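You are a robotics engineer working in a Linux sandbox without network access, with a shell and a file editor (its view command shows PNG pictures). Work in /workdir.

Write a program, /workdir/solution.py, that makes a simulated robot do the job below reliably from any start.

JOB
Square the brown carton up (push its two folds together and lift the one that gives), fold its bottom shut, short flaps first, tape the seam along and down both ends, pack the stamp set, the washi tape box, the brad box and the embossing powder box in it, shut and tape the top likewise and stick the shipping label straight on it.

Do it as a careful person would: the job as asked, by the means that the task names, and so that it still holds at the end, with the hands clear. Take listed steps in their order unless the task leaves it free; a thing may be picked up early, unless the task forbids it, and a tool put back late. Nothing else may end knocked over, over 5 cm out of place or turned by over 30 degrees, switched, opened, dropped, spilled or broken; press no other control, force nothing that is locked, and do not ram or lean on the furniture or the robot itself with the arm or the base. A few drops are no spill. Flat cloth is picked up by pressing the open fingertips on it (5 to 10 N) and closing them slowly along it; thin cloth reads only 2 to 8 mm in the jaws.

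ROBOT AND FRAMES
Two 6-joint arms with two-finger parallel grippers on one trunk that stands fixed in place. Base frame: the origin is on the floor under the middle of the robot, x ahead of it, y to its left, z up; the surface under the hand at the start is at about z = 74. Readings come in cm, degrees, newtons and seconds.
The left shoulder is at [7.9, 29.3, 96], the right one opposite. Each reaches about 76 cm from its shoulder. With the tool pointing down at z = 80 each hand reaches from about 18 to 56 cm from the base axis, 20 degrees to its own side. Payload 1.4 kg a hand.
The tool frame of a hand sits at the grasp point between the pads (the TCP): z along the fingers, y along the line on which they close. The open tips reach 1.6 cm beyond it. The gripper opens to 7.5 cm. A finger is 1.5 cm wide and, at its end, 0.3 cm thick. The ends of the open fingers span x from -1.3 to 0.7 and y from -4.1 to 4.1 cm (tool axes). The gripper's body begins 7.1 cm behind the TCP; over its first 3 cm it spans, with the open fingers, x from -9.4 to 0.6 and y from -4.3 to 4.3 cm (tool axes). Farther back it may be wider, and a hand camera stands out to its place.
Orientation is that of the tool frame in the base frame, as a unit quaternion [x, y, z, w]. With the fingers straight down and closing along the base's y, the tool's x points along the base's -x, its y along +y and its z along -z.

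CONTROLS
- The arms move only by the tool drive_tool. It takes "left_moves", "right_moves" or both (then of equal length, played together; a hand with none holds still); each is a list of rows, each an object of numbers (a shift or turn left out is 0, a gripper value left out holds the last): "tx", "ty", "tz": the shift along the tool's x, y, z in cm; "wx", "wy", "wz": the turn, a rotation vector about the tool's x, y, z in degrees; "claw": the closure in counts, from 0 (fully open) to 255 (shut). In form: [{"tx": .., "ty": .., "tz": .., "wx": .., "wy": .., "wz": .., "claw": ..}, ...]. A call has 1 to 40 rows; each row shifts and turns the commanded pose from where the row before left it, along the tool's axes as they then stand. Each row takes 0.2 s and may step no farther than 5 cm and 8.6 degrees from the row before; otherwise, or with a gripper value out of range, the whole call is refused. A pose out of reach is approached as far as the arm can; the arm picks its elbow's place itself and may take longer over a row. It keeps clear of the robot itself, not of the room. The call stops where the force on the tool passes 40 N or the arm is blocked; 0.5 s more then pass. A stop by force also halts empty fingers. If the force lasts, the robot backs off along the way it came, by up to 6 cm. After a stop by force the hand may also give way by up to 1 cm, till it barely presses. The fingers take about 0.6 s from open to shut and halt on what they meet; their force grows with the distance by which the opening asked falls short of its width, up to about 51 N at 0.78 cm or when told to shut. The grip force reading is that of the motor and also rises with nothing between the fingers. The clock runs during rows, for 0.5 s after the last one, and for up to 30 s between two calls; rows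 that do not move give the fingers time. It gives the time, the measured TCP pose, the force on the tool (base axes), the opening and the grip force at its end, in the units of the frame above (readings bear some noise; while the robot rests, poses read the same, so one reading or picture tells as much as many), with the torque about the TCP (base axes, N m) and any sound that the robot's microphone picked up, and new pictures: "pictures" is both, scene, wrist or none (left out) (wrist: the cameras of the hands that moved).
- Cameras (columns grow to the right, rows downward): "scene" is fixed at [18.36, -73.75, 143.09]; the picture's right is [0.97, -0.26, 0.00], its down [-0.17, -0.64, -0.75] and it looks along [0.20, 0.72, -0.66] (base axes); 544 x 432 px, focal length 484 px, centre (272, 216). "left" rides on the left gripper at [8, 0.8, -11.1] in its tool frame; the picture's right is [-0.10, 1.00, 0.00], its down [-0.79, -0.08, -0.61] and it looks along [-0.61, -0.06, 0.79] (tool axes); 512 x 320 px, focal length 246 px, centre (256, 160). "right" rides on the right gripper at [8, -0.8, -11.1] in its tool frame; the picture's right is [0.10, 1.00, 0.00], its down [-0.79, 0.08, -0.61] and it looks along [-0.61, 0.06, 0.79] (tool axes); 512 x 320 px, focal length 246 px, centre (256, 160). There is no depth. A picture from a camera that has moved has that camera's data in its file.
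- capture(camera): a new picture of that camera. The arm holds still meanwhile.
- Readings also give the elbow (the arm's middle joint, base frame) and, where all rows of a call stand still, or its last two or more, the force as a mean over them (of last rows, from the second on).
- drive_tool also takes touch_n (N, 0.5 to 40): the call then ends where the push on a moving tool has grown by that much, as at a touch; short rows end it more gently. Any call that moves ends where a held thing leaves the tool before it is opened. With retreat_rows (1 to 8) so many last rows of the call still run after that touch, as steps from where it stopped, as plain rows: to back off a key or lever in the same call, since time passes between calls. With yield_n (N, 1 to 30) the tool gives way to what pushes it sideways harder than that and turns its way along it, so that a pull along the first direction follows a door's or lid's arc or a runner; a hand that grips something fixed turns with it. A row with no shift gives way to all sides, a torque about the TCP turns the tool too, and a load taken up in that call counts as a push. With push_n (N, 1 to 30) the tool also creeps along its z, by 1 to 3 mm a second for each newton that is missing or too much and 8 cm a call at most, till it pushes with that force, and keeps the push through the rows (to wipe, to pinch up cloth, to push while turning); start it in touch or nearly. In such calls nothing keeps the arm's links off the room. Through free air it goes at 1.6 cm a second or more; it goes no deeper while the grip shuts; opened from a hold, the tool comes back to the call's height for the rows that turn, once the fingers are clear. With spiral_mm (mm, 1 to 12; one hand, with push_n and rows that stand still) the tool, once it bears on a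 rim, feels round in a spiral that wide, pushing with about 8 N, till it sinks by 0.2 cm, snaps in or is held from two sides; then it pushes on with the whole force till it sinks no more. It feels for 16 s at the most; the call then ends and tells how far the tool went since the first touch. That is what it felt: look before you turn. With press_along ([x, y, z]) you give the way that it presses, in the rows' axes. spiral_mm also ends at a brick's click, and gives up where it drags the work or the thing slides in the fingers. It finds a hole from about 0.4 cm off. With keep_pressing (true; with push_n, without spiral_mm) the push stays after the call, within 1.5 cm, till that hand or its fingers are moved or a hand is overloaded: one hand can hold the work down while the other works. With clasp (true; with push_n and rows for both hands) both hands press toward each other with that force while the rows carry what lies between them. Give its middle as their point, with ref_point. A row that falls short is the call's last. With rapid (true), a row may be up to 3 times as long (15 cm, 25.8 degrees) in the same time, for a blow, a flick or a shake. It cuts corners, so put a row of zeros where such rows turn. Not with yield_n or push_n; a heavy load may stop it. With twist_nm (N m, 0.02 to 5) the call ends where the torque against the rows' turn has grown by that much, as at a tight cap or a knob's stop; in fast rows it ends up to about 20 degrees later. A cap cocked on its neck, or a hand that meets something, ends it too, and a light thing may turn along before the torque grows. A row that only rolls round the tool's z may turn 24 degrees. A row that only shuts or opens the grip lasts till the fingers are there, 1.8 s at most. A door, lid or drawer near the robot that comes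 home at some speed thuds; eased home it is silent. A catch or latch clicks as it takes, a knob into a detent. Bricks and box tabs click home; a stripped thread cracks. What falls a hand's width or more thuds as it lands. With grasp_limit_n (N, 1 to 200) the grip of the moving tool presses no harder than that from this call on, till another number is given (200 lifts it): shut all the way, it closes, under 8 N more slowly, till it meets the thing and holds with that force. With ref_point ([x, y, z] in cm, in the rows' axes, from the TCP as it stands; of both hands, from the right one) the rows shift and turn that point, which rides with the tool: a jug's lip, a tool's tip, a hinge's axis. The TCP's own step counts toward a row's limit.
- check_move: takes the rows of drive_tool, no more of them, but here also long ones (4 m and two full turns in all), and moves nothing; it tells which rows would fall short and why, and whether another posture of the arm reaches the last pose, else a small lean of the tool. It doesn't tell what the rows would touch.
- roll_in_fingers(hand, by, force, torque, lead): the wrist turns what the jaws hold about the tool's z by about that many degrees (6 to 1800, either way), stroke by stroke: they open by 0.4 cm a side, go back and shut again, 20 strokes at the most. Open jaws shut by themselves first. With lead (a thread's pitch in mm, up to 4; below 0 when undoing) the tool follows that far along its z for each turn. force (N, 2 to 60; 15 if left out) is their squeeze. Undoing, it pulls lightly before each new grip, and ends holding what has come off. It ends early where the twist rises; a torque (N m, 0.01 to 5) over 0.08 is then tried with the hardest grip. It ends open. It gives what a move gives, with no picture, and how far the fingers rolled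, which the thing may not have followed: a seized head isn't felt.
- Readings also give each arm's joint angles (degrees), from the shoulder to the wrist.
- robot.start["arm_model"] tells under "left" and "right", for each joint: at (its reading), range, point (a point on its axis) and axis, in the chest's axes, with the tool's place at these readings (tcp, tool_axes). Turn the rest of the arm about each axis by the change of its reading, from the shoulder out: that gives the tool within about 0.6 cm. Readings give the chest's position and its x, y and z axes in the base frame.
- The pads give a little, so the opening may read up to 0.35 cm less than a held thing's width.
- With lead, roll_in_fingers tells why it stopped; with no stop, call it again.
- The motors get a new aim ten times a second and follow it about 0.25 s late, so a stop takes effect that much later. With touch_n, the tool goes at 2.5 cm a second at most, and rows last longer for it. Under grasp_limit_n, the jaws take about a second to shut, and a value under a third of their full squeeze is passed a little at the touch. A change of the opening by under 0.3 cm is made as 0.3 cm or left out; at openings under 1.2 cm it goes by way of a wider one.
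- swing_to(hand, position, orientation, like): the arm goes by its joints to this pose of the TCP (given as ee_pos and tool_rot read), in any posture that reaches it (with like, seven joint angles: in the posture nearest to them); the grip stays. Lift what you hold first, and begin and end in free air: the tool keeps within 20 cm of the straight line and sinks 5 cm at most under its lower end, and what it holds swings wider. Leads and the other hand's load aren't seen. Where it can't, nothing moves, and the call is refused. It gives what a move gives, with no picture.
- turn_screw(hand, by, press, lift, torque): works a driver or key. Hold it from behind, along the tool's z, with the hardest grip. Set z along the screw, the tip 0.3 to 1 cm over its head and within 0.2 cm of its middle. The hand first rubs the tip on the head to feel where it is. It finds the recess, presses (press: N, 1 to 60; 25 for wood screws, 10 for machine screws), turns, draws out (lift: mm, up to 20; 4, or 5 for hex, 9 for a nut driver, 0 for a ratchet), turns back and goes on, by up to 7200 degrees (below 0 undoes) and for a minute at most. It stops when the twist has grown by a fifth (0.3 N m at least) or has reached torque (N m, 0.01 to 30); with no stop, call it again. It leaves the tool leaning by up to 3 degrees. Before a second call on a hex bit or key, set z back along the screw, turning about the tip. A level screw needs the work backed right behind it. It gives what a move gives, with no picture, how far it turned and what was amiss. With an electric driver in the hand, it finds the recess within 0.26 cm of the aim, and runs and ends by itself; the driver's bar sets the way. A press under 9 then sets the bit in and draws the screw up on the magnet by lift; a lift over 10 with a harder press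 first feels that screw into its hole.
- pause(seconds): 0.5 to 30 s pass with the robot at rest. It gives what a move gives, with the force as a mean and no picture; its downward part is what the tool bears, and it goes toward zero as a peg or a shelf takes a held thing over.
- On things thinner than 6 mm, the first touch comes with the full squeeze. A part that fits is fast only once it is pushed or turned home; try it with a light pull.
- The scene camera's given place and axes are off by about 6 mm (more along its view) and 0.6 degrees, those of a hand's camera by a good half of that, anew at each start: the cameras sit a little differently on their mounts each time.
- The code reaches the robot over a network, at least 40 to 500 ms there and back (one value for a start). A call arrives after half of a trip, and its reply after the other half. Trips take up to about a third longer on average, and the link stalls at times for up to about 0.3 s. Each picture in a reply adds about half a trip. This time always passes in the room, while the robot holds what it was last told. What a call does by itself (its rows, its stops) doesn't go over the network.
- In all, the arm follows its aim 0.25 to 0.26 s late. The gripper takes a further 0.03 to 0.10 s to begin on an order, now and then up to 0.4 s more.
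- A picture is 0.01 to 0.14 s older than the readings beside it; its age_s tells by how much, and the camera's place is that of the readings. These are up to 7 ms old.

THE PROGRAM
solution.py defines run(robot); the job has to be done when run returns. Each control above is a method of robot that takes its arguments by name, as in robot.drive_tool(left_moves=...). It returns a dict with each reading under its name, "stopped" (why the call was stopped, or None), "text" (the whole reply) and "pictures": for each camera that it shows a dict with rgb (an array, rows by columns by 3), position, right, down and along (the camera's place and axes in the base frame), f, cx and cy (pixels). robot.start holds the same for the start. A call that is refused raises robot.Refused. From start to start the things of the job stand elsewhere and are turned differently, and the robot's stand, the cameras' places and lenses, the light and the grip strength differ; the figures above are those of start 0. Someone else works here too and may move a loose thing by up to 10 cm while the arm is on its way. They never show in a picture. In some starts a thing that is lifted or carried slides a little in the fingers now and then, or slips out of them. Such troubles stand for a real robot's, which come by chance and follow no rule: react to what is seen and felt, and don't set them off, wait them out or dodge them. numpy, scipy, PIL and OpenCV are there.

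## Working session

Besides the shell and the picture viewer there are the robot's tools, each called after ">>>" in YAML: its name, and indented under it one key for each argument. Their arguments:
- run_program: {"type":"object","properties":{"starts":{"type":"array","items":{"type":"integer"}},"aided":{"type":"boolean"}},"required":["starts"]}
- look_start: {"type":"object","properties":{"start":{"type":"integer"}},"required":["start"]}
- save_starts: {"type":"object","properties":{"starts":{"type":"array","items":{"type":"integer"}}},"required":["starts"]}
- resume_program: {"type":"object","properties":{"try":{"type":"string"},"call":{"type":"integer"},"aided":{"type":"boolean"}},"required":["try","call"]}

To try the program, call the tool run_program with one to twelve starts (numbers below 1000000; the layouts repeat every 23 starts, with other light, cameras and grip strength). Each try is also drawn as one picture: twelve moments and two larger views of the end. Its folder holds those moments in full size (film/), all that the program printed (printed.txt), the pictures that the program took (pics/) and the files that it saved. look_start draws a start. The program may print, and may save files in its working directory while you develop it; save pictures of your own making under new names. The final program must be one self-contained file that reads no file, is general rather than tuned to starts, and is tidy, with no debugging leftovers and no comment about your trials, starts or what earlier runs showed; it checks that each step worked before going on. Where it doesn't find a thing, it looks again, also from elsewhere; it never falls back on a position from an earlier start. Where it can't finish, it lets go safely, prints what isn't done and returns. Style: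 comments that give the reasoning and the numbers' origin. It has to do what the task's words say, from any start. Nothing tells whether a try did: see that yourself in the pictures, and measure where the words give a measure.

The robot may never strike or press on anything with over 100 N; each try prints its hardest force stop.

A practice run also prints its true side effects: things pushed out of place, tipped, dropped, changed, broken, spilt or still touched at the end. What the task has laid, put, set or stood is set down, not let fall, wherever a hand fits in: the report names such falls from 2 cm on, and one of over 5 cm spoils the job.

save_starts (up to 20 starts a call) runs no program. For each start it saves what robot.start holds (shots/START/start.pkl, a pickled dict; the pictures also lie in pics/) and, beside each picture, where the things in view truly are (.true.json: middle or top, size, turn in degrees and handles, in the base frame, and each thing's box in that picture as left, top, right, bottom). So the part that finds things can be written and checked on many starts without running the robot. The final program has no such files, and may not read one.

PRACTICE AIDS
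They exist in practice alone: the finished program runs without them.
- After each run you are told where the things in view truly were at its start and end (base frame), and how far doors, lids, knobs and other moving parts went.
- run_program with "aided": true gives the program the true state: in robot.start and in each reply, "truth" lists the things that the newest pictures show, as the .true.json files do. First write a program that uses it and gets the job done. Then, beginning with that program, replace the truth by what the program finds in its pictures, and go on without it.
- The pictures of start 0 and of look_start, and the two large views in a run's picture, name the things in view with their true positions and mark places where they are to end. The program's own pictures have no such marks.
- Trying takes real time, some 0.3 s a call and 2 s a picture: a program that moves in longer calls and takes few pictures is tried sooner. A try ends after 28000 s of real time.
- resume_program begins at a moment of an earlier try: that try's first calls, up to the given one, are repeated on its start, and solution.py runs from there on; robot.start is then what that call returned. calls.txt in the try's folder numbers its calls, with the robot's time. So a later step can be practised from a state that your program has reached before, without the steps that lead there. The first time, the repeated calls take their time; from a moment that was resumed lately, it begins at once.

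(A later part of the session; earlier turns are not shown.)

```bash
cd /workdir && cat src/e_bench.py src/dev.py
```

```text
# --------------------------------------------------------------- the workplace

CAMERA, CAMERA_RAY = V(8, 0, -11.1), unit(V(-0.37, 0, 0.976))  # the ray passes clear of the shut fingers
SPOTS = np.array([(x, y, TABLE + 2) for x in range(22, 72, 4) for y in range(-58, 30, 4)], float)  # the hands' reach
# How far each part of the calibration may be off, from the robot's description.
ARM_SPREAD = V(1, 1.5, 1.5, 4, 2, 2, 1, 1.5, 0.5, 2, 0.5, 0.7, 0.2, 0.2, 0.2, 0.2, 0.2, 0.1)
SCENE_SPREAD = V(0.5, 0.5, 0.5, 0.8, 0.8, 0.8)


def in_view(aim, points):
    """Which points a hand's camera would show, well inside the picture and beside the shut fingers."""
    p, R = aim.pose()
    d = ((points - p) @ R - CAMERA) @ frame(V(-0.61, 0, 0.79), Y)
    u, v = 246 * d[:, :2].T / np.maximum(d[:, 2], 1)
    return (np.abs(u) < 230) & (-140 < v) & (v < 90) & (np.abs(u) > 48 + 0.8 * v) & (d[:, 2] < 62)


class SceneCamera:
    side = "scene"

    def __init__(self):
        self.error = np.zeros(6)


class Bench(Body):
    """The robot together with what it knows of the table and the things on it."""

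    def __init__(self, robot):
        super().__init__(robot)
        self.scene, self.things, self.carton = SceneCamera(), make_things(), None
        self.gun, self.label = self.things["tape gun"], self.things["label"]
        self.table = Box((75, 0, TABLE - 5), np.eye(3), (120, 200, 10))
        self.near_edge, self.unseen = None, []
        self.rng = np.random.default_rng(1)
        self.parking = {arm: self.parking_place(arm, robot.start["pictures"]["scene"]["position"]) for arm in self.arms}

    def obstacles(self, *but):
        solids = [thing for thing in (*self.things.values(), self.carton) if thing and thing.p is not None]
        return [self.table] + self.unseen + [box for thing in solids if thing not in but for box in thing.boxes()]

    def go(self, aims, claws=None, but=(), pace=1.0):
        self.travel(aims, self.obstacles(*but), claws, pace)

    def park(self, *arms, claws=None):
        self.go({arm: self.parking[arm] for arm in arms}, claws)

    def parking_place(self, arm, eye):
        """A place beside the table's middle where the arm hides little from the scene camera."""
        rays = np.linspace(eye, SPOTS[SPOTS[:, 1] > -45], 40)

        def hides(aim):
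            balls = arm.balls(arm.joints(aim)[0])[-34:]
            return (cdist(rays.reshape(-1, 3), balls[:, :3]) < balls[:, 3] + 1.5).reshape(40, -1).any(0).sum()

        turns = [Rz(arm.sign * angle) for angle in range(15, 130, 15)]
        return min((Aim(shoulder(arm.sign) + R @ V(23, 0, -2), R @ DOWN) for R in turns), key=hides)

    def look(self, *cameras):
        return [View(self.robot.capture(camera=c.side)["pictures"][c.side], c, self.arms) for c in cameras]

    def viewpoints(self, arm, target, near, far, lean, count, toward=-Z):
        """Reachable free aims from which the hand's camera sees the target, with their joint angles."""
        boxes, found = self.obstacles(), []
        blinds = [box for box in boxes if box.distance(target) > 2 and not (self.carton and norm(self.carton.p - target) < 6)]
        to_ray = frame(CAMERA_RAY, X).T
        for _ in range(60 * count):
            ray = unit(toward + lean * np.cross(toward, self.rng.normal(size=3)))
            eye = target - self.rng.uniform(near, far) * ray
            aim = Aim(eye, frame(ray, self.rng.normal(size=3)) @ to_ray, CAMERA)
            if arm.margin(aim) > 8:
                q, line = arm.joints(aim)[0], np.c_[np.linspace(target, eye, 30), np.zeros(30)]
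                if self.room({arm: q}, boxes) > 4.5 and clearance(line, blinds) > 1:
                    found.append((aim, q))
                    if len(found) == count:
                        break
        return found

    def peer(self, arm, points, near=30, far=48, toward=-Z):
        """A picture of as many of the points as can be, from a viewpoint that is quick to reach."""
        choice = self.viewpoints(arm, points.mean(0), near, far, 0.4, 30, toward)
        if not choice:
            return []
        self.go({arm: max(choice, key=lambda c: 400 * in_view(c[0], points).mean() - norm(c[1] - arm.q))[0]})
        return self.look(arm)

    def scan(self):
        """Pictures that go over the whole table, piece by piece."""
        left = SPOTS
        for _ in range(8):
            choice = [(in_view(aim, left), arm, aim) for spot in self.rng.choice(left, 6) for arm in self.arms
                      if arm.sign * spot[1] > -18 for aim, _ in self.viewpoints(arm, spot, 36, 56, 0.4, 4)]
            if not choice or len(left) < 8:
                return
            seen, arm, aim = max(choice, key=lambda c: c[0].sum())
            self.go({arm: aim})
            yield self.look(arm)
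            self.park(arm)
            left = left[~seen]

    # ------------------------------------------------------------ calibration

    def adjust(self, views, within):
        """Fit both arms, the cameras and the things' places to all the pictures at once."""
        things = [thing for thing in self.things.values() if thing.name != "leaflet"]
        owners = [*self.arms, self.scene]
        sights = [(k, *sight) for k, thing in enumerate(things) for sight in sights_of(thing, views, within)]
        spread = np.r_[ARM_SPREAD, ARM_SPREAD, SCENE_SPREAD]

        def misfits(x):
            errors = dict(zip(owners, np.split(x[:42], [18, 36])))
            eyes = {view: view.pose(errors[view.owner]) for view in views}
            poses = [thing.on_table(y) for thing, y in zip(things, x[42:].reshape(-1, 3))]
            off = [s.misfit(poses[k][0] + points @ poses[k][1].T, eyes[s.view]) for k, s, points in sights]
            return np.concatenate(off + [2 * x[:42] / spread])  # the spokes of a patch err together

        x = np.concatenate([owner.error for owner in owners] + [thing.place() for thing in things])
        x = least_squares(misfits, x, ftol=1e-4, max_nfev=25).x
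        for owner, error in zip(owners, np.split(x[:42], [18, 36])):
            owner.error = error
        for thing, y in zip(things, x[42:].reshape(-1, 3)):
            thing.p, thing.R = thing.on_table(y)
        for view in views:
            view.update()
        for arm in self.arms:
            arm.aim = Aim(*arm.pose(), at=O)
        return {owner: sum(agreement([(s, points)], things[k].p, things[k].R) for k, s, points in sights
                           if s.view.owner is owner) for owner in owners}

    def discover(self, views):
        """A first place for each thing not yet found, from whichever single picture shows it best."""
        for thing in self.things.values():
            if thing.p is None:
                tries = [locate(thing, [view], self.plausible(thing)) for view in views]
                share, x = max(tries, key=lambda t: t[0])
                if share > 0.6 * len(thing.parts):
                    thing.p, thing.R = thing.on_table(x)

    def plausible(self, thing):
        """The test of a spot: within the arms' reach, and not on the gun, whose tape is orange too."""
        def test(spot):
            gun = thing is not self.gun and self.gun.p is not None and self.gun.boxes()
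            return 14 < spot[0] < 95 and abs(spot[1]) < 72 and not (gun and clearance(V(*spot, 0)[None], gun) < 2)
        return test

    def survey(self):
        """Find everything, and learn where the hands truly are: their readings are some cm off."""
        # Until the things are found, the table's far part and a layer on all of it count as taken.
        self.unseen = [Box((80, 0, 85), np.eye(3), (40, 200, 36)), Box((75, 0, 79), np.eye(3), (120, 200, 6))]
        views = [View(self.robot.start["pictures"][c.side], c, self.arms) for c in (self.scene, *self.arms)]
        self.park(*self.arms, claws=dict.fromkeys(self.arms, 0))
        views += self.look(self.scene)
        for more in itertools.chain([[]], self.scan()):
            views += more
            self.discover(views)
            if all(thing.p is not None for thing in self.things.values()):
                break
        self.park(*self.arms)
        missing = [thing.name for thing in self.things.values() if thing.p is None]
        if missing:
            raise Trouble("cannot see the " + " or the ".join(missing))
        self.adjust(views, 9)
        marks = np.array([thing.p for thing in self.things.values()][:-1])
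        for arm in self.arms:
            points = [c for c in self.viewpoints(arm, marks[:4].mean(0), 28, 55, 0.55, 200) if in_view(c[0], marks).sum() > 2]
            if arm is self.right:
                points += self.viewpoints(arm, self.gun.p, 30, 45, 0.4, 6)
            chosen = [(None, arm.q)]
            while len(chosen) < 13:  # postures as unlike as can be, the wrist's roll counting less
                chosen.append(max(points, key=lambda a: min(norm((a[1] - q) * V(1, 1, 1, 1, 1.3, 0.5)) for _, q in chosen)))
            chosen.pop(0)
            while chosen:
                aim, _ = chosen.pop(int(np.argmin([norm(q - arm.q) for _, q in chosen])))
                self.go({arm: aim})
                views += self.look(arm)
            self.park(arm)
        self.adjust(views, 8)
        if min(self.adjust(views, 2.5)[arm] for arm in self.arms) < 15:
            raise Trouble("the hand cameras do not agree on where the things are")
        self.update(self.things["leaflet"], views)
        self.find_flat_carton(views)
        self.find_near_edge(views)
        self.unseen = []

    def find_flat_carton(self, views):
        """It lies with its bottom flaps toward the robot, somewhere between the arms."""
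        flat = Carton(O, Ry(-90), 2).placed((42, -18), 0)

        def best_views():
            return sorted(views, key=lambda view: -view.sees(view.project(flat.balls()[:, :3])).sum())[:5]

        flat = match_carton(flat, best_views(), 22, 45)[0]
        self.carton, _, share = match_carton(flat, best_views(), 2, 6)
        if share < 0.25:
            self.carton = flat
            self.watch_carton(*self.arms)

    def find_near_edge(self, views):
        """The table's edge is the strongest line across, short of all that lies on it."""
        nearest = min(box.corners()[:, 0].min() for box in self.obstacles() if box.size[1] < 50)
        xs, ys = np.arange(12, nearest - 0.5, 0.2), np.arange(-36, 8, 2.0)
        lines = np.array([[[(x, y, TABLE), (x, y + 2, TABLE)] for y in ys] for x in xs]).reshape(-1, len(ys), 2, 3)
        views = sorted(views, key=lambda view: -view.sees(view.project(lines[:, :, 0])).sum() * (view.eye[0][0] > 18))[:5]
        scores = sum(view.along(view.ridges(4), lines)[0].sum(1) for view in views)
        self.near_edge = xs[np.argmax(scores)] if len(xs) and scores.max() > 12 else nearest

    # ------------------------------------------------------------- looking again

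    def update(self, thing, views):
        """Take the thing's place from the pictures, if they show it."""
        test = self.plausible(thing)
        for radius in (4, 16, 200):
            share, x = locate(thing, views, lambda spot: test(spot) and norm((spot - thing.p)[:2]) < radius + 4)
            if share > 0.55 * len(thing.parts):
                thing.p, thing.R = thing.on_table(x)
                return True
        return False

    def watch(self, thing, arm):
        """Look at a thing from near by; if it is not there, look for it all over the table."""
        for views in itertools.chain([self.peer(arm, thing.p[None], 24, 38) + self.look(self.scene)], self.scan()):
            if self.update(thing, views):
                return
        raise Trouble("cannot find the " + thing.name)

    def watch_carton(self, *arms):
        """Look at the carton with the scene camera and these hands, till its place is sure."""
        for attempt in range(3):
            views = sum((self.peer(arm, self.carton.corners(), 30 + 4 * attempt, 48) for arm in arms), [])
            views += self.look(self.scene)
            near, wide = (match_carton(self.carton, views, *span) for span in ((2, 8), (13, 40)))
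            carton, _, share = wide if wide[1] > 1.15 * near[1] else near
            self.note("watch", carton, share)
            if share > 0.24:
                self.carton = carton
                return views
        raise Trouble("cannot make out the carton")

    def check_carton(self):
        """A last look from the hands' places before they touch it: someone may have moved it."""
        views = self.look(self.scene, *self.arms)
        near, wide = (match_carton(self.carton, views, *span) for span in ((0.9, 3), (11, 24)))
        self.note("check", near[0], near[2], wide[1] / near[1])
        if near[2] < 0.1 or wide[1] > 1.35 * near[1]:
            raise Trouble("the carton is not where it was")

    def note(self, *a):
        pass

    # ------------------------------------------------------------------ planning

    def rate(self, arm, aims, boxes, touched=(), width=0):
        """Above 0 if the aims are in reach and clear of the boxes, up to 4 if amply so.

        Only the fingertips may come near the `touched` boxes.
        """
        margin, gap = min(arm.margin(aim) for aim in aims), 2.0
        if margin < 2:
            return margin - 12
        for aim in aims:
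            q = arm.joints(aim)[0]
            balls = arm.balls(q, width)
            gap = min(gap, clearance(balls, boxes) - 0.3, clearance(balls[TIP_BALLS:], touched) * 2,
                      clearance(np.vstack([balls, arm.balls(q, width, False)]), STAND) - 0.6)
            if gap < 0:
                return max(gap, -9)
        return gap + min(margin - 2, 12, 12 * gap) / 6

    def apart(self, aims, widths=None):
        return self.room({arm: arm.joints(aim)[0] for arm, aim in aims.items()}, [], widths)

    def back_off(self, *arms):
        """Stop pressing and draw the fingers out along their length."""
        for arm in arms:
            p, R = arm.pose()
            ways = [Aim(p + back * R[:, 2] + up * Z, R, O) for back, up in ((-6, 4), (-6, 0), (-3, 4), (0, 4), (-3, 0))]
            with contextlib.suppress(Stopped):
                self.move({arm: max(ways, key=lambda aim: self.rate(arm, [aim], self.obstacles(), (), arm.width))})

    def retry(self, step, *arguments, times=3):
        """Run a step that begins by looking, again if it goes wrong."""
        for left in reversed(range(times)):
            try:
                return step(*arguments)
            except Trouble as trouble:
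                if not left:
                    raise
                print("Trying again:", trouble)
                self.recover()

    def recover(self):
        self.back_off(*self.arms)


def best(options, rate, enough=3.6):
    """The first option that rates well enough, else the best one; with its rating."""
    found = (None, -99.0)
    for option in options:
        rating = rate(option)
        if rating > found[1]:
            found = (option, rating)
        if rating >= enough:
            break
    return found

# ------------------------------------------------------------------ dev only
import pickle, base64, zlib, traceback, time
np.set_printoptions(precision=2, suppress=True, linewidth=200)
RESUME = None
CAL = None

def enc(o, memo):
    if isinstance(o, Spy): return ('__spy__',)
    if isinstance(o, (list, tuple)) and not hasattr(o, '_fields'): return type(o)(enc(x, memo) for x in o)
    if isinstance(o, dict): return ('__dict__', [(enc(k, memo), enc(v, memo)) for k, v in o.items()])
    if type(o).__name__ in globals() and globals()[type(o).__name__] is type(o) and hasattr(o, '__dict__'):
        if id(o) in memo: return ('__ref__', id(o))
        memo[id(o)] = 1
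        return ('__obj__', id(o), type(o).__name__, enc({k: v for k, v in o.__dict__.items() if not k.startswith('_')}, memo))
    return o

def dec(o, memo, spy):
    if isinstance(o, tuple) and len(o) and isinstance(o[0], str):
        if o[0] == '__spy__': return spy
        if o[0] == '__dict__': return {dec(k, memo, spy): dec(v, memo, spy) for k, v in o[1]}
        if o[0] == '__ref__': return memo[o[1]]
        if o[0] == '__obj__':
            memo[o[1]] = x = object.__new__(globals()[o[2]]); x.__dict__.update(dec(o[3], memo, spy)); return x
    if isinstance(o, (list, tuple)): return type(o)(dec(x, memo, spy) for x in o)
    if isinstance(o, dict): return {k: dec(v, memo, spy) for k, v in o.items()}
    return o

class Spy:
    def __init__(s, robot):
        s.r = robot; s.start = robot.start; s.Refused = robot.Refused; s.n = 0; s.truth = {}; s.marks = {}; s.log = []; s.last = {}
        s.take(robot.start, 'start')
    def take(s, r, tag):
        if 'left_ee_pos' in r: s.last = {k: v for k, v in r.items() if k not in ('pictures', 'truth', 'text')}
        for t in r.get('truth') or []: s.truth[t['name']] = t
        if r.get('pictures'):
            pics = {k: dict(v, rgb=cv2.imencode('.png', v['rgb'])[1]) for k, v in r['pictures'].items()}
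            s.log.append(dict(n=s.n, tag=tag, pictures=pics, truth=r.get('truth'), last=s.last))
        if r.get('stopped') or 'short' in r.get('text', '') or 'sound' in r.get('text', '') or 'heard' in r.get('text', ''):
            print('   >>#%d' % s.n, [l[:230] for l in r['text'].split('\n') if not l.startswith(('left_', 'right_', 'chest', 'time_s', 'right joints', 'left joints', 'pictures', 'stops so'))])
        return r
    def __getattr__(s, name):
        f = getattr(s.r, name)
        def call(**k):
            r = f(**k); s.n += 1
            return s.take(r, k.get('camera', name))
        return call
    def mark(s, name, state):
        s.marks[name] = zlib.compress(pickle.dumps(dict(n=s.n, truth=s.truth, last=s.last, state=enc(state, {}))))
        print('MARK', name, s.n, 't', s.last.get('time_s'))
    def resume(s):
        d = pickle.loads(zlib.decompress(base64.b64decode(RESUME))); s.n, s.truth, s.last = d['n'], d['truth'], d['last']
        return dec(d['state'], {}, s)
    def save(s):
        pickle.dump(s.marks, open('marks.pkl', 'wb')); pickle.dump(s.log, open('log.pkl', 'wb'))

def tell(b, *arms, tag=''):
    for a in arms or b.arms:
        print('#%d' % b.robot.n, tag, a.side[0], 'aim', np.round(a.aim.p, 1), 'err', a.point() - a.aim.p, np.round(rotvec(a.pose()[1] @ a.aim.R.T), 1), 'push', np.round(a.push(), 1), 'w', a.width, 'q', np.round(a.q).astype(int))

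def snap(b, *cams):
    for c in cams: b.robot.capture(camera=c)

def angles(b, *cams):
    snap(b, *cams); T = b.robot.truth
    print('#%d   ang' % b.robot.n, ' '.join(f"{''.join(w[0] for w in n.split()[2:])}={t['now']:.0f}" for n, t in sorted(T.items()) if 'now' in t and not n.endswith(('back wall', 'left wall'))), [v for k, v in T.get('brown carton', {}).items() if k in ('centre', 'yaw', 'tilt')])

def run(robot):
    spy = Spy(robot); b = None
    try:
        b = spy.resume() if RESUME else begin(spy)
        main(b)
    except Exception:
        print(traceback.format_exc()[-700:])
        for c in ('scene', 'left', 'right'): robot.capture(camera=c)
    finally:
        pass
        spy.save()
```

```bash
cd /workdir && cat src/f_carton.py; cat tools/lib.py tools/build.py tools/dry.py tools/out.sh; cat /tmp/t.py; cat exp/common.py exp/e20.py
```

```text
# ------------------------------------------------------------------ the carton

END = LENGTH / 2 + CARD  # from the carton's middle to the outside of a short wall
WORK_YAW = 35  # turned so, the gun and the holding hand both have room at the far end of the seam


def blend(a, b, share):
    """The carton part of the way from one place on the table to another."""
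    return a.placed(a.p + share * (b.p - a.p), heading(a.R) + share * wrap(heading(b.R) - heading(a.R)))


class CartonWork(Bench):
    def both(self, aim, *keys):
        return {arm: [aim(arm, *key) for key in keys] for arm in self.arms}

    def begin(self, aim, hover, near, claws=None):
        """Bring both hands up to the carton, and see that it has stayed put."""
        self.go({arm: aim(arm, *hover) for arm in self.arms}, claws or dict.fromkeys(self.arms, 0))
        self.check_carton()
        self.move(self.both(aim, near))
        self.settle(*self.arms)

    def places(self, yaws, x, y):
        """Spots and yaws for the carton, the nearest to (x, y) and the first yaws first."""
        spots = itertools.product(np.arange(self.near_edge + 12, 53, 2.0), np.arange(-34, 3, 2.5), enumerate(yaws))
        return [((u, v), yaw) for u, v, (k, yaw) in
                sorted(spots, key=lambda s: math.hypot(1.5 * (s[0] - x), s[1] - y) + 1.5 * s[2][0])]

    def free(self, carton):
        return clearance(carton.balls(), self.obstacles(self.carton)[1:] + STAND) - 1

    # ------------------------------------------------------------------ squaring

    def fold_aim(self, arm, carton, way, shear, force=0.0, rise=0.0, lean=0.0, down=0.0, gap=0.0):
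        """A fingertip's edge on a fold, with the front wall risen about its right crease.

        The walls only part if the push is level with the creases. So the fingers lean outward, and the
        right ones are opened till the inner tip is 0.84 cm up when the outer one stands on the table.
        """
        offset, pitch = way
        G = Rz(heading(carton.R))
        e, d = G[:, 0], -G[:, 1]
        foot = V(*carton.p[:2], TABLE + CARD) + (LENGTH - WIDTH * cos(carton.shear)) / 2 * d
        left = foot + LENGTH * (sin(rise) * Z - cos(rise) * d)
        right = foot + WIDTH * (sin(shear - rise) * Z + cos(shear - rise) * d)
        tilt = 30 if arm is self.left else -25
        R = frame(np.tan(np.radians(tilt)) * d + np.tan(np.radians(pitch)) * e - Z, -e)
        at = V(0.4 if pitch else -0.3, -arm.sign * (self.fold_width(arm, pitch) / 2 + 0.3), 1.6)
        push = arm.sign * force * unit(right - left)
        if arm is self.left:
            return Aim(left + offset * e - gap * d, turn(-lean * e) @ R, at, push * (1, 1, not down) - down * Z)
        return Aim(right + offset * e + gap * d, R, at, push - down * Z * (shear < 5))

    def fold_width(self, arm, pitch):
        return 0 if arm is self.left else 1.4 + pitch**2 / 3000

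    def plan_squaring(self, flat, goal):
        ways, ratings = {}, []
        for arm in self.arms:
            def rate(way):
                aims = [self.fold_aim(arm, flat, way, 2, gap=0.7), self.fold_aim(arm, flat, way, 2, 15),
                        self.fold_aim(arm, flat, way, 60), self.fold_aim(arm, goal, way, 90),
                        self.fold_aim(arm, goal, way, 150, rise=39, lean=12)]
                return self.rate(arm, aims, self.obstacles(self.carton)[1:], (), self.fold_width(arm, way[1]))

            ways[arm], rating = best(itertools.product((0, 1.5, -1.5, 3, -3), (0, 10, 20, 30)), rate, 2.6)
            ratings.append(rating)
        return ways, min(ratings)

    def square(self, goal):
        """Push the folds together, lift the right one, and bend the walls past square as they spring back."""
        flat = self.carton
        ways, rating = self.plan_squaring(flat, goal)
        if rating < 0:
            raise Trouble("no room at the carton's folds")

        def aim(arm, carton, *state, up=0):
            aim = self.fold_aim(arm, carton, ways[arm], *state)
            return aim.moved(up * Z, aim.push)

        def pinch(carton, shear, force, rise, lean):
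            self.move(self.both(aim, (carton, shear, force, rise, lean)), step=1.2)

        def start(arm, up, down=0):
            return aim(arm, flat, 2, 0, 0, 0, down, 0.7, up=up)

        self.begin(start, (9,), (1,), {arm: self.fold_width(arm, ways[arm][1]) for arm in self.arms})
        self.move(self.both(start, (0, 4)), step=0.5)
        self.note("touch", *[arm.point() - arm.aim.p for arm in self.arms])
        self.move(self.both(aim, (flat, 2, 5, 0, 0, 4), (flat, 2, 15, 0, 0, 4)), step=0.4)
        self.move(self.both(aim, (flat, 12, 15, 0, 0, 4)), step=0.5)
        self.note("lift", *[arm.point() - arm.aim.p for arm in self.arms])
        if norm(self.left.point() - self.right.point()) < norm(self.left.aim.p - self.right.aim.p) - 2.5:
            raise Trouble("a fingertip slipped off the fold")
        self.move(self.both(aim, *[(flat, shear, force, 0, 0, 3) for shear, force in ((20, 12), (30, 9), (45, 6), (60, 4))],
                            (flat, 72, 2, 0, 0, 1.5)), step=1.2)
        self.note("up", *[arm.point() - arm.aim.p for arm in self.arms])
        self.move(self.both(aim, *[(blend(flat, blend(flat, goal, 1), k / 4), 72 + 4 * k, 2, 2, 3 * k) for k in (1, 2, 3, 4)]), step=1.2)
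        self.overbend(aim, goal, 156)

    def overbend(self, aim, place, most):
        """The creases keep about 0.6 of their greatest bend, and more the longer it lasts."""
        self.move(self.both(aim, *[(place, s, 1.5, 2 + 0.6 * (s - 88), 12) for s in np.linspace(100, most, 5)]), step=1.2)
        self.note("over", *[arm.point() - arm.aim.p for arm in self.arms])
        self.robot.pause(seconds=8)
        self.move(self.both(aim, *[(place, s, 1, max(0, 2 + 0.6 * (s - 100)), 12) for s in np.linspace(most - 12, 100, 4)],
                            (place, 92, 0, 0, 12), (place, 84, 0, 0, 12, 0, 1.2)), step=1.2)
        self.move({arm: arm.aim.moved(place.R @ V(5, arm.sign * 3, 0)) for arm in self.arms})
        self.carton = Carton(O, place.R).moved(place.p + place.R[:, 1] * WIDTH / 2 * cos(place.shear), place.R)

    def measure_shear(self, views):
        fits = []
        for shear in range(72, 104, 3):
            trial = self.carton.moved(self.carton.p, self.carton.R)
            trial.shear = shear
            fits.append(match_carton(trial.moved(trial.p, trial.R), views, 1.8, 3))
        self.carton = max(fits, key=lambda fit: fit[1])[0]
        self.note("shear", self.carton, [round(fit[1]) for fit in fits])

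    # ------------------------------------------------------------------ carrying

    def clamp_aim(self, arm, way, p, yaw, tumble, gap=0.0, force=0.0):
        """The flat back of the shut fingers on a short wall; their edges would slip."""
        lean, pitch, up = way
        G = Rz(yaw)
        return Aim(p + G @ Ry(tumble) @ V(0, 0, up) + G @ V(0, arm.sign * (END + gap), 0),
                   G @ Ry(tumble - pitch) @ Rx(-arm.sign * lean) @ DOWN, V(0, -0.3 * arm.sign, 1.6),
                   -arm.sign * force * G[:, 1])

    @staticmethod
    def carry_path(start, goal, tumble, lift):
        """Middle, yaw and tumble on the way; to tumble, its corners need the middle 15.5 cm up."""
        a, b = heading(start.R), heading(goal.R)
        path = [(start.p, a, 0), (start.p + lift * Z, a, 0)]
        for share in (0.17, 0.5, 0.78) if tumble else (0.25, 0.5, 0.75):
            p = start.p + share * (goal.p - start.p)
            path.append((V(*p[:2], TABLE + 15.5) if tumble else p + lift * Z, a + share * (b - a), share * tumble))
        return path + [(goal.p + lift / 2 * Z, b, tumble), (goal.p - 0.2 * Z, b, tumble)]

    def plan_carry(self, start, goal, tumble):
        path, ways, ratings = self.carry_path(start, goal, tumble, 3 if tumble else 1), {}, []
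        pitches = (60, 65, 55, 70, 50, 75, 45, 40) if tumble else (15, 0, 30, -15, 45, 60, -30)
        for arm in self.arms:
            def rate(way):
                aims = [self.clamp_aim(arm, way, *key) for key in (path[0] + (2,), path[3], path[-1] + (2,))]
                aims += [self.clamp_aim(arm, way, *path[-1], 0, 7), aims[0].moved(4 * Z), aims[2].moved(4 * Z)]
                return self.rate(arm, aims, self.obstacles(self.carton))

            ups = (0,) if tumble else (0, 2.5)
            ways[arm], rating = best([(lean, p, up) for up in ups for p in pitches for lean in (38, 47)], rate, 3)
            ratings.append(rating)
            if rating < 0:
                break
        return ways, min(ratings)

    def carry(self, goal, tumble=0, lift=1.0):
        """Clamp the carton between the hands and set it down as the goal, tumbled about its length."""
        ways, rating = self.plan_carry(self.carton, goal, tumble)
        if rating < 0:
            raise Trouble("no room to take the carton between the hands")
        path = self.carry_path(self.carton, goal, tumble, 3 if tumble else lift)

        def aim(arm, key, gap, force=0, up=0):
            return self.clamp_aim(arm, ways[arm], key[0] + up * Z, *key[1:], gap, force)

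        self.begin(aim, (path[0], 4.5, 0, 4), (path[0], 2))
        self.move(self.both(aim, (path[0], 0), (path[0], 0, 7)), step=0.6)
        span = norm(self.left.point() - self.right.point())
        self.note("clamp", span, *[arm.point() - arm.aim.p for arm in self.arms])
        if abs(span - 2 * END) > 2.5:
            raise Trouble("the hands did not meet the carton's ends")
        self.move(self.both(aim, *[(key, 0, 7) for key in path[1:-1]]), step=1.2, swing=4)
        self.move(self.both(aim, (path[-1], 0, 7), (path[-1], 0), (path[-1], 2.5)), step=0.6)
        self.carton = goal
        self.move(self.both(aim, (path[-1], 4.5, 0, 4)))

    @staticmethod
    def tumbled(carton, spot, yaw):
        return carton.moved(spot, Rz(yaw - heading(carton.R)) @ carton.R @ Ry(90))

    # --------------------------------------------------------------------- flaps

    def short_aim(self, arm, carton, inward, up, lean, out=0.0, down=0.0):
        """A fingertip so far in from a short wall and above the rim; 3 cm off the middle, the hand fits in."""
        G = carton.R
        return Aim(carton.p + G @ V(-2.8, arm.sign * (LENGTH / 2 - inward), HEIGHT / 2 + up),
                   G @ Rx(-arm.sign * lean) @ DOWN, TIP, G @ V(0, arm.sign * out, -down))

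    def rate_shorts(self, carton):
        keys = ((-5, 6, 30), (4, 4, 12), (2.4, -4.5, 0))
        return min(self.rate(arm, [self.short_aim(arm, carton, *key) for key in keys], self.obstacles(self.carton))
                   for arm in self.arms)

    def fold_shorts(self, most, dwell):
        """Bend both short flaps at once, so that the pushes cancel, down to `most` degrees."""
        carton = self.carton

        def aim(arm, *key):
            return self.short_aim(arm, carton, *key)

        def on_flap(angle, force):
            lever = 5.4
            return (lever * sin(angle) - 0.5 * cos(angle), lever * cos(angle) + 0.5 * sin(angle) - 0.4, 0,
                    -force * cos(angle), force * sin(angle))

        if carton.flaps[0, 1::2].min() < 50:
            out = 7 * sin(min(0, carton.flaps[0, 1::2].min()))
            self.begin(aim, (out - 4, 8, 30), (out - 2, 5, 30))
            self.move(self.both(aim, (0, 5, 30), (2, 4.5, 25), (3.5, 2.8, 15), (4, 0.5, 8)), step=1)
        else:
            self.begin(aim, (3, 10, 20), (4, 4, 12))
        self.move(self.both(aim, (4, -1.5, 3, 0, 2), on_flap(most, 4)), step=1)
        self.note("shorts", *[carton.R.T @ (arm.point() - arm.aim.p) for arm in self.arms])
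        self.move(self.both(aim, (4, 0.5, 5), (4, -1.5, 3, 0, 2), on_flap(most, 4)), step=1)
        self.robot.pause(seconds=dwell)
        self.move(self.both(aim, (3.5, -1, 3), (4, 4, 15), (2, 10, 30)), step=1.5)
        carton.flaps[0, 1::2] = 88

    def long_aim(self, arm, carton, way, angle, lever, force=0.0, gap=0.0, aside=0.0):
        """The left fingertips on the far long flap, the right ones on the near one, leaning apart."""
        out, along = way
        G, s = carton.R, arm.sign
        normal, reach = G @ V(s * cos(angle), 0, sin(angle)), G @ V(-s * sin(angle), 0, cos(angle))
        hinge = carton.p + G @ V(s * WIDTH / 2, s * aside, HEIGHT / 2)
        return Aim(hinge + lever * reach + (0.5 + gap) * normal, G @ Ry(s * out) @ Rx(-s * along) @ Rz(-s * 90) @ DOWN,
                   V(0.4, 0, 1.6), -force * (normal + 0.14 * cos(angle) * reach))

    def plan_longs(self, carton):
        keys, ways, ratings = ((0, 9.5, 0, 3), (0, 6, 5), (45, 5.3, 6), (90, 4.8, 7)), {}, []
        for arm in self.arms:
            def rate(way):
                return self.rate(arm, [self.long_aim(arm, carton, way, *key) for key in keys], self.obstacles(self.carton))

            ways[arm], rating = best(itertools.product((20, 14, 27), (40, 32, 48)), rate, 3)
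            ratings.append(rating)
        gap = self.apart({arm: self.long_aim(arm, carton, ways[arm], 90, 4.8) for arm in self.arms})
        return ways, min(*ratings, 2 * (gap - 1))

    def fold_longs(self):
        """Both at once, since one push alone slides the carton. Each tip leads the flaps' mean angle by 10."""
        carton = self.carton
        ways, rating = self.plan_longs(carton)
        if rating < 0:
            raise Trouble("the long flaps are out of reach")

        def aim(arm, *key):
            return self.long_aim(arm, carton, ways[arm], *key)

        def reached(arm):
            x, _, z = carton.R.T @ (arm.point() - carton.p)
            return math.degrees(math.atan2(WIDTH / 2 - arm.sign * x, z - HEIGHT / 2)) + 5

        angle, force = min(carton.flaps[0, ::2].min(), 40), 5.0
        self.begin(aim, (angle, 10, 0, 3.5), (angle, 6.2, 0, 2))
        self.move(self.both(aim, (angle, 6.2), (angle + 6, 6.2, 3.5)), step=0.8)
        angle += 6
        while angle < 82:
            self.move(self.both(aim, (min(90, angle + 10), 5.8 if angle < 35 else 5.3, force)), step=0.7)
            before, angle = angle, np.mean([reached(arm) for arm in self.arms])
            self.note("longs", force, [round(reached(arm)) for arm in self.arms])
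            force += 0.7 * (angle < before + 5)
            if force > 10.5:
                raise Trouble("the long flaps jam")
        self.move(self.both(aim, (90, 4.8, 7)), step=0.7)
        self.note("flat", [round(reached(arm)) for arm in self.arms])
        self.robot.pause(seconds=8)
        self.move(self.both(aim, (90, 4.8, 3), (70, 5, 2), (45, 5, 0, 1), (25, 8, 0, 2, 5)), step=1)
        carton.flaps[0, ::2] = 55
import glob,pickle,os,json
_s=''.join(open(f).read() for f in sorted(glob.glob('/workdir/src/[a-z]_*.py')))+open('/workdir/src/dev.py').read()
exec(compile(_s,'sol','exec'))
CAL13 = dict(left=[-0.01, -0.3, 1.18, 4.31, -0.23, -1.44, 0.42, -1.06, 0.0, 2.13, -0.26, -0.65, 0.01, 0.31, -0.09, -0.12, 0.24, -0.33],
 right=[-0.67, 1.7, 0.36, -6.15, -0.88, 1.88, -0.19, -2.0, -0.01, -3.01, -0.25, -0.1, 0.25, -0.13, -0.06, -0.1, 0.18, 0.11])
def arms(cal=None,n=13):
    st=pickle.load(open(f'/workdir/shots/{n}/start.pkl','rb')); A=[Arm(s,st) for s in SIDES]
    if cal:
        for a in A: a.error=V(*cal[a.side])
    return A
class Cam:
    def __init__(s): s.error=np.zeros(6)
def logviews(run,A,cam=None,start='*'):
    cam=cam or Cam()
    for e in pickle.load(open(glob.glob(f'/workdir/runs/{int(run):03d}_start{start}/log.pkl')[0],'rb')):
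        for a in A: a.read(e['last'])
        for k,p in e['pictures'].items():
            v=View(dict(p,rgb=cv2.imdecode(p['rgb'],1)),dict(left=A[0],right=A[1],scene=cam)[k],A); v.n,v.cam,v.truth=e['n'],k,{t['name']:t for t in e['truth'] or []}
            yield v
def draw(v,pieces=(),things=(),s=1.0,text=''):
    im=v.rgb[...,::-1].copy(); im[v.hidden>0]=im[v.hidden>0]//2+np.array([60,0,0],'u1')
    im=cv2.resize(im,None,fx=s,fy=s,interpolation=cv2.INTER_CUBIC if s>1 else cv2.INTER_AREA)
    P=lambda p: np.round(((v.project(p)+.5)*s-.5)*16).astype(int)
    for e in pieces: a,b=P(np.array([e[0]*.8+e[1]*.2,e[0]*.2+e[1]*.8])); cv2.line(im,tuple(a.tolist()),tuple(b.tolist()),(255,255,0),1,cv2.LINE_AA,4)
    for t in things:
        for c,pts in t.parts:
            if t.p is not None and v.depth(t.p)>5: cv2.polylines(im,[cv2.convexHull(P(t.p+pts@t.R.T).astype('i4'))],True,(255,255,0),1,cv2.LINE_AA,4)
    cv2.putText(im,text,(3,12),0,.42,(0,255,255),1); return im
def sheet(ims,cols=3,out='/workdir/v/a.png'):
    h=max(i.shape[0] for i in ims); w=max(i.shape[1] for i in ims); M=np.zeros(((len(ims)+cols-1)//cols*h,cols*w,3),'u1')
    for k,i in enumerate(ims): r,c=divmod(k,cols); M[r*h:r*h+i.shape[0],c*w:c*w+i.shape[1]]=i
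    cv2.imwrite(out,M)
def truecarton(T):
    """carton pose from truth (z = end of bottom flaps)"""
    c=lambda n:V(*T['brown carton '+n]['centre'])
    l,r=c('left wall'),c('right wall'); y=unit(l-r); z=V(*T['brown carton right wall']['axis']); z=unit(z)
    p=(l+r)/2
    if (c('left bottom flap')-p)@z<0: z=-z
    if y[1]<0: y=-y
    y=unit(y-(y@z)*z); return p,np.column_stack([np.cross(y,z),y,z])
class R0: pass
TN={'label':'shipping label','tape gun':'red tape gun'}
def bench(run,start):
    r=R0(); r.start=pickle.load(open(f'/workdir/shots/{int(start)%23}/start.pkl','rb')); b=Bench(r)
    vs=list(logviews(run,b.arms,b.scene,start)); T={}
    for v in vs: T.update(v.truth)
    return b,vs,T
def truthplace(t,T):
    u=T[TN.get(t.name,t.name)]; return V(*u['centre'][:2],u['yaw']+90*(t.name=='label'))
def gauge(b,T):
    P=np.array([t.place()[:2] for t in b.things.values()]); Q=np.array([truthplace(t,T)[:2] for t in b.things.values()])
    p,q=P-P.mean(0),Q-Q.mean(0); a=np.degrees(np.arctan2((p[:,0]*q[:,1]-p[:,1]*q[:,0]).sum(),(p*q).sum()))
    return (lambda x:Rz(a)@(x-V(*P.mean(0),0))+V(*Q.mean(0),0)),a
# build.py exp/eN.py [run[:start] mark]
import sys,pickle,base64,glob,zlib,os
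s=''.join(open(f).read() for f in sorted(glob.glob('src/[a-z]_*.py')))+open('src/dev.py').read()+open('exp/common.py').read()+open(sys.argv[1]).read()
if len(sys.argv)>2:
    r=sys.argv[2].split(':'); d=glob.glob(f'runs/{int(r[0]):03d}_start'+(r[1] if len(r)>1 else '*'))[0]
    m=pickle.load(open(d+'/marks.pkl','rb'))[sys.argv[3]]
    s=s.replace('RESUME = None','RESUME = %r'%base64.b64encode(m).decode())
    print('resume',d,pickle.loads(zlib.decompress(m))['n'])
open('solution.py','w').write(s)
# dry run of solution.py with perfect following and the start's pictures
import sys,pickle,json,os,glob
sys.path.insert(0,'/workdir'); os.makedirs('/tmp/dry',exist_ok=True); os.chdir('/tmp/dry')
import solution as S, numpy as np
n=sys.argv[1]
class Fake:
    class Refused(Exception): pass
    def __init__(s):
        s.start=pickle.load(open(f'/workdir/shots/{n}/start.pkl','rb')); s.pics=s.start['pictures']
        s.d=dict(s.start); s.d['text']=''; s.d['stopped']=None; s.d.pop('pictures'); s.rows=0
        if S.RESUME:
            d=pickle.loads(S.zlib.decompress(S.base64.b64decode(S.RESUME))); s.d.update(d['last']); s.d['truth']=[]; s.start=s.d
            b=S.dec(d['state'],{},None); b=getattr(b,'body',b)
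            for a in b.arms: s.d[a.side+'_joint angles']=list(np.insert(a.sent,2,0))
        s.P={h:S.forward(g,np.delete(s.d[h+'_joint angles'],2)) for h,g in (('left',1),('right',-1))}
    def drive_tool(s,**k):
        for h,g in (('left',1),('right',-1)):
            p,R=s.P[h]; m=99
            for r in k.get(h+'_moves',[]):
                p=p+R@[r.get(a,0) for a in('tx','ty','tz')]; R=R@S.turn([r.get(a,0) for a in('wx','wy','wz')])
                q,sp=S.inverse(g,p,R); mm=min((q-S.Q_LOW).min(),(S.Q_HIGH-q).min(),8*sp)
                if mm<m: m,qq=mm,q
                if 'claw' in r: s.d[h+'_grip_width']=7.5*(1-r['claw']/255)
            if m<1.2: print('!! margin',h,round(m,1),np.round(qq))
            s.P[h]=p,R; s.d[h+'_joint angles']=list(np.insert(S.inverse(g,p,R)[0],2,0))
        return dict(s.d)
    def capture(s,camera): 
        p=dict(s.pics[camera])
        if camera!='scene': p['rgb']=p['rgb']*0
        return dict(pictures={camera:p})
    def pause(s,**k): return dict(s.d)
S.run(Fake())
#!/bin/bash
d=$(ls -d /workdir/runs/* | tail -1); [ -n "$1" ] && d=$(ls -d /workdir/runs/$1* | tail -1)
grep -v "^[ .]*$" $d/printed.txt | cut -c1-${2:-190}
exec(open('/workdir/tools/lib.py').read())
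import re
W={}
for run,st in ((62,13),(63,2),(63,4),(63,17)):
    b,vs,T=bench(run,st); b.discover(vs[:8]); t0=time.time()
    for w in (9,4,2.5): r=b.adjust(vs,w)
    g,a=gauge(b,T); lf=b.things['leaflet']; p0=None if lf.p is None else lf.place()
    b.update(lf,vs); b.find_flat_carton(vs); b.find_near_edge(vs); t=T['brown carton back wall']
    print(st,'leaf',p0,g(lf.p),lf.place()[2],'carton',g(b.carton.p)-(V(*t['centre'])+7*b.carton.R[:,1]),heading(b.carton.R)+a,'edge',g(V(b.near_edge,-15,0))[0]-T['red tape gun']['centre'][0]+37.4,time.time()-t0)
    W[st]=draw(vs[3],carton_pieces(b.carton,[vs[3]])[0],b.things.values(),.75)
sheet(list(W.values()),4)
def begin(spy):
    return Bench(spy)
def main(b):
    views=b.survey()
    b.robot.mark('seen',b)
```

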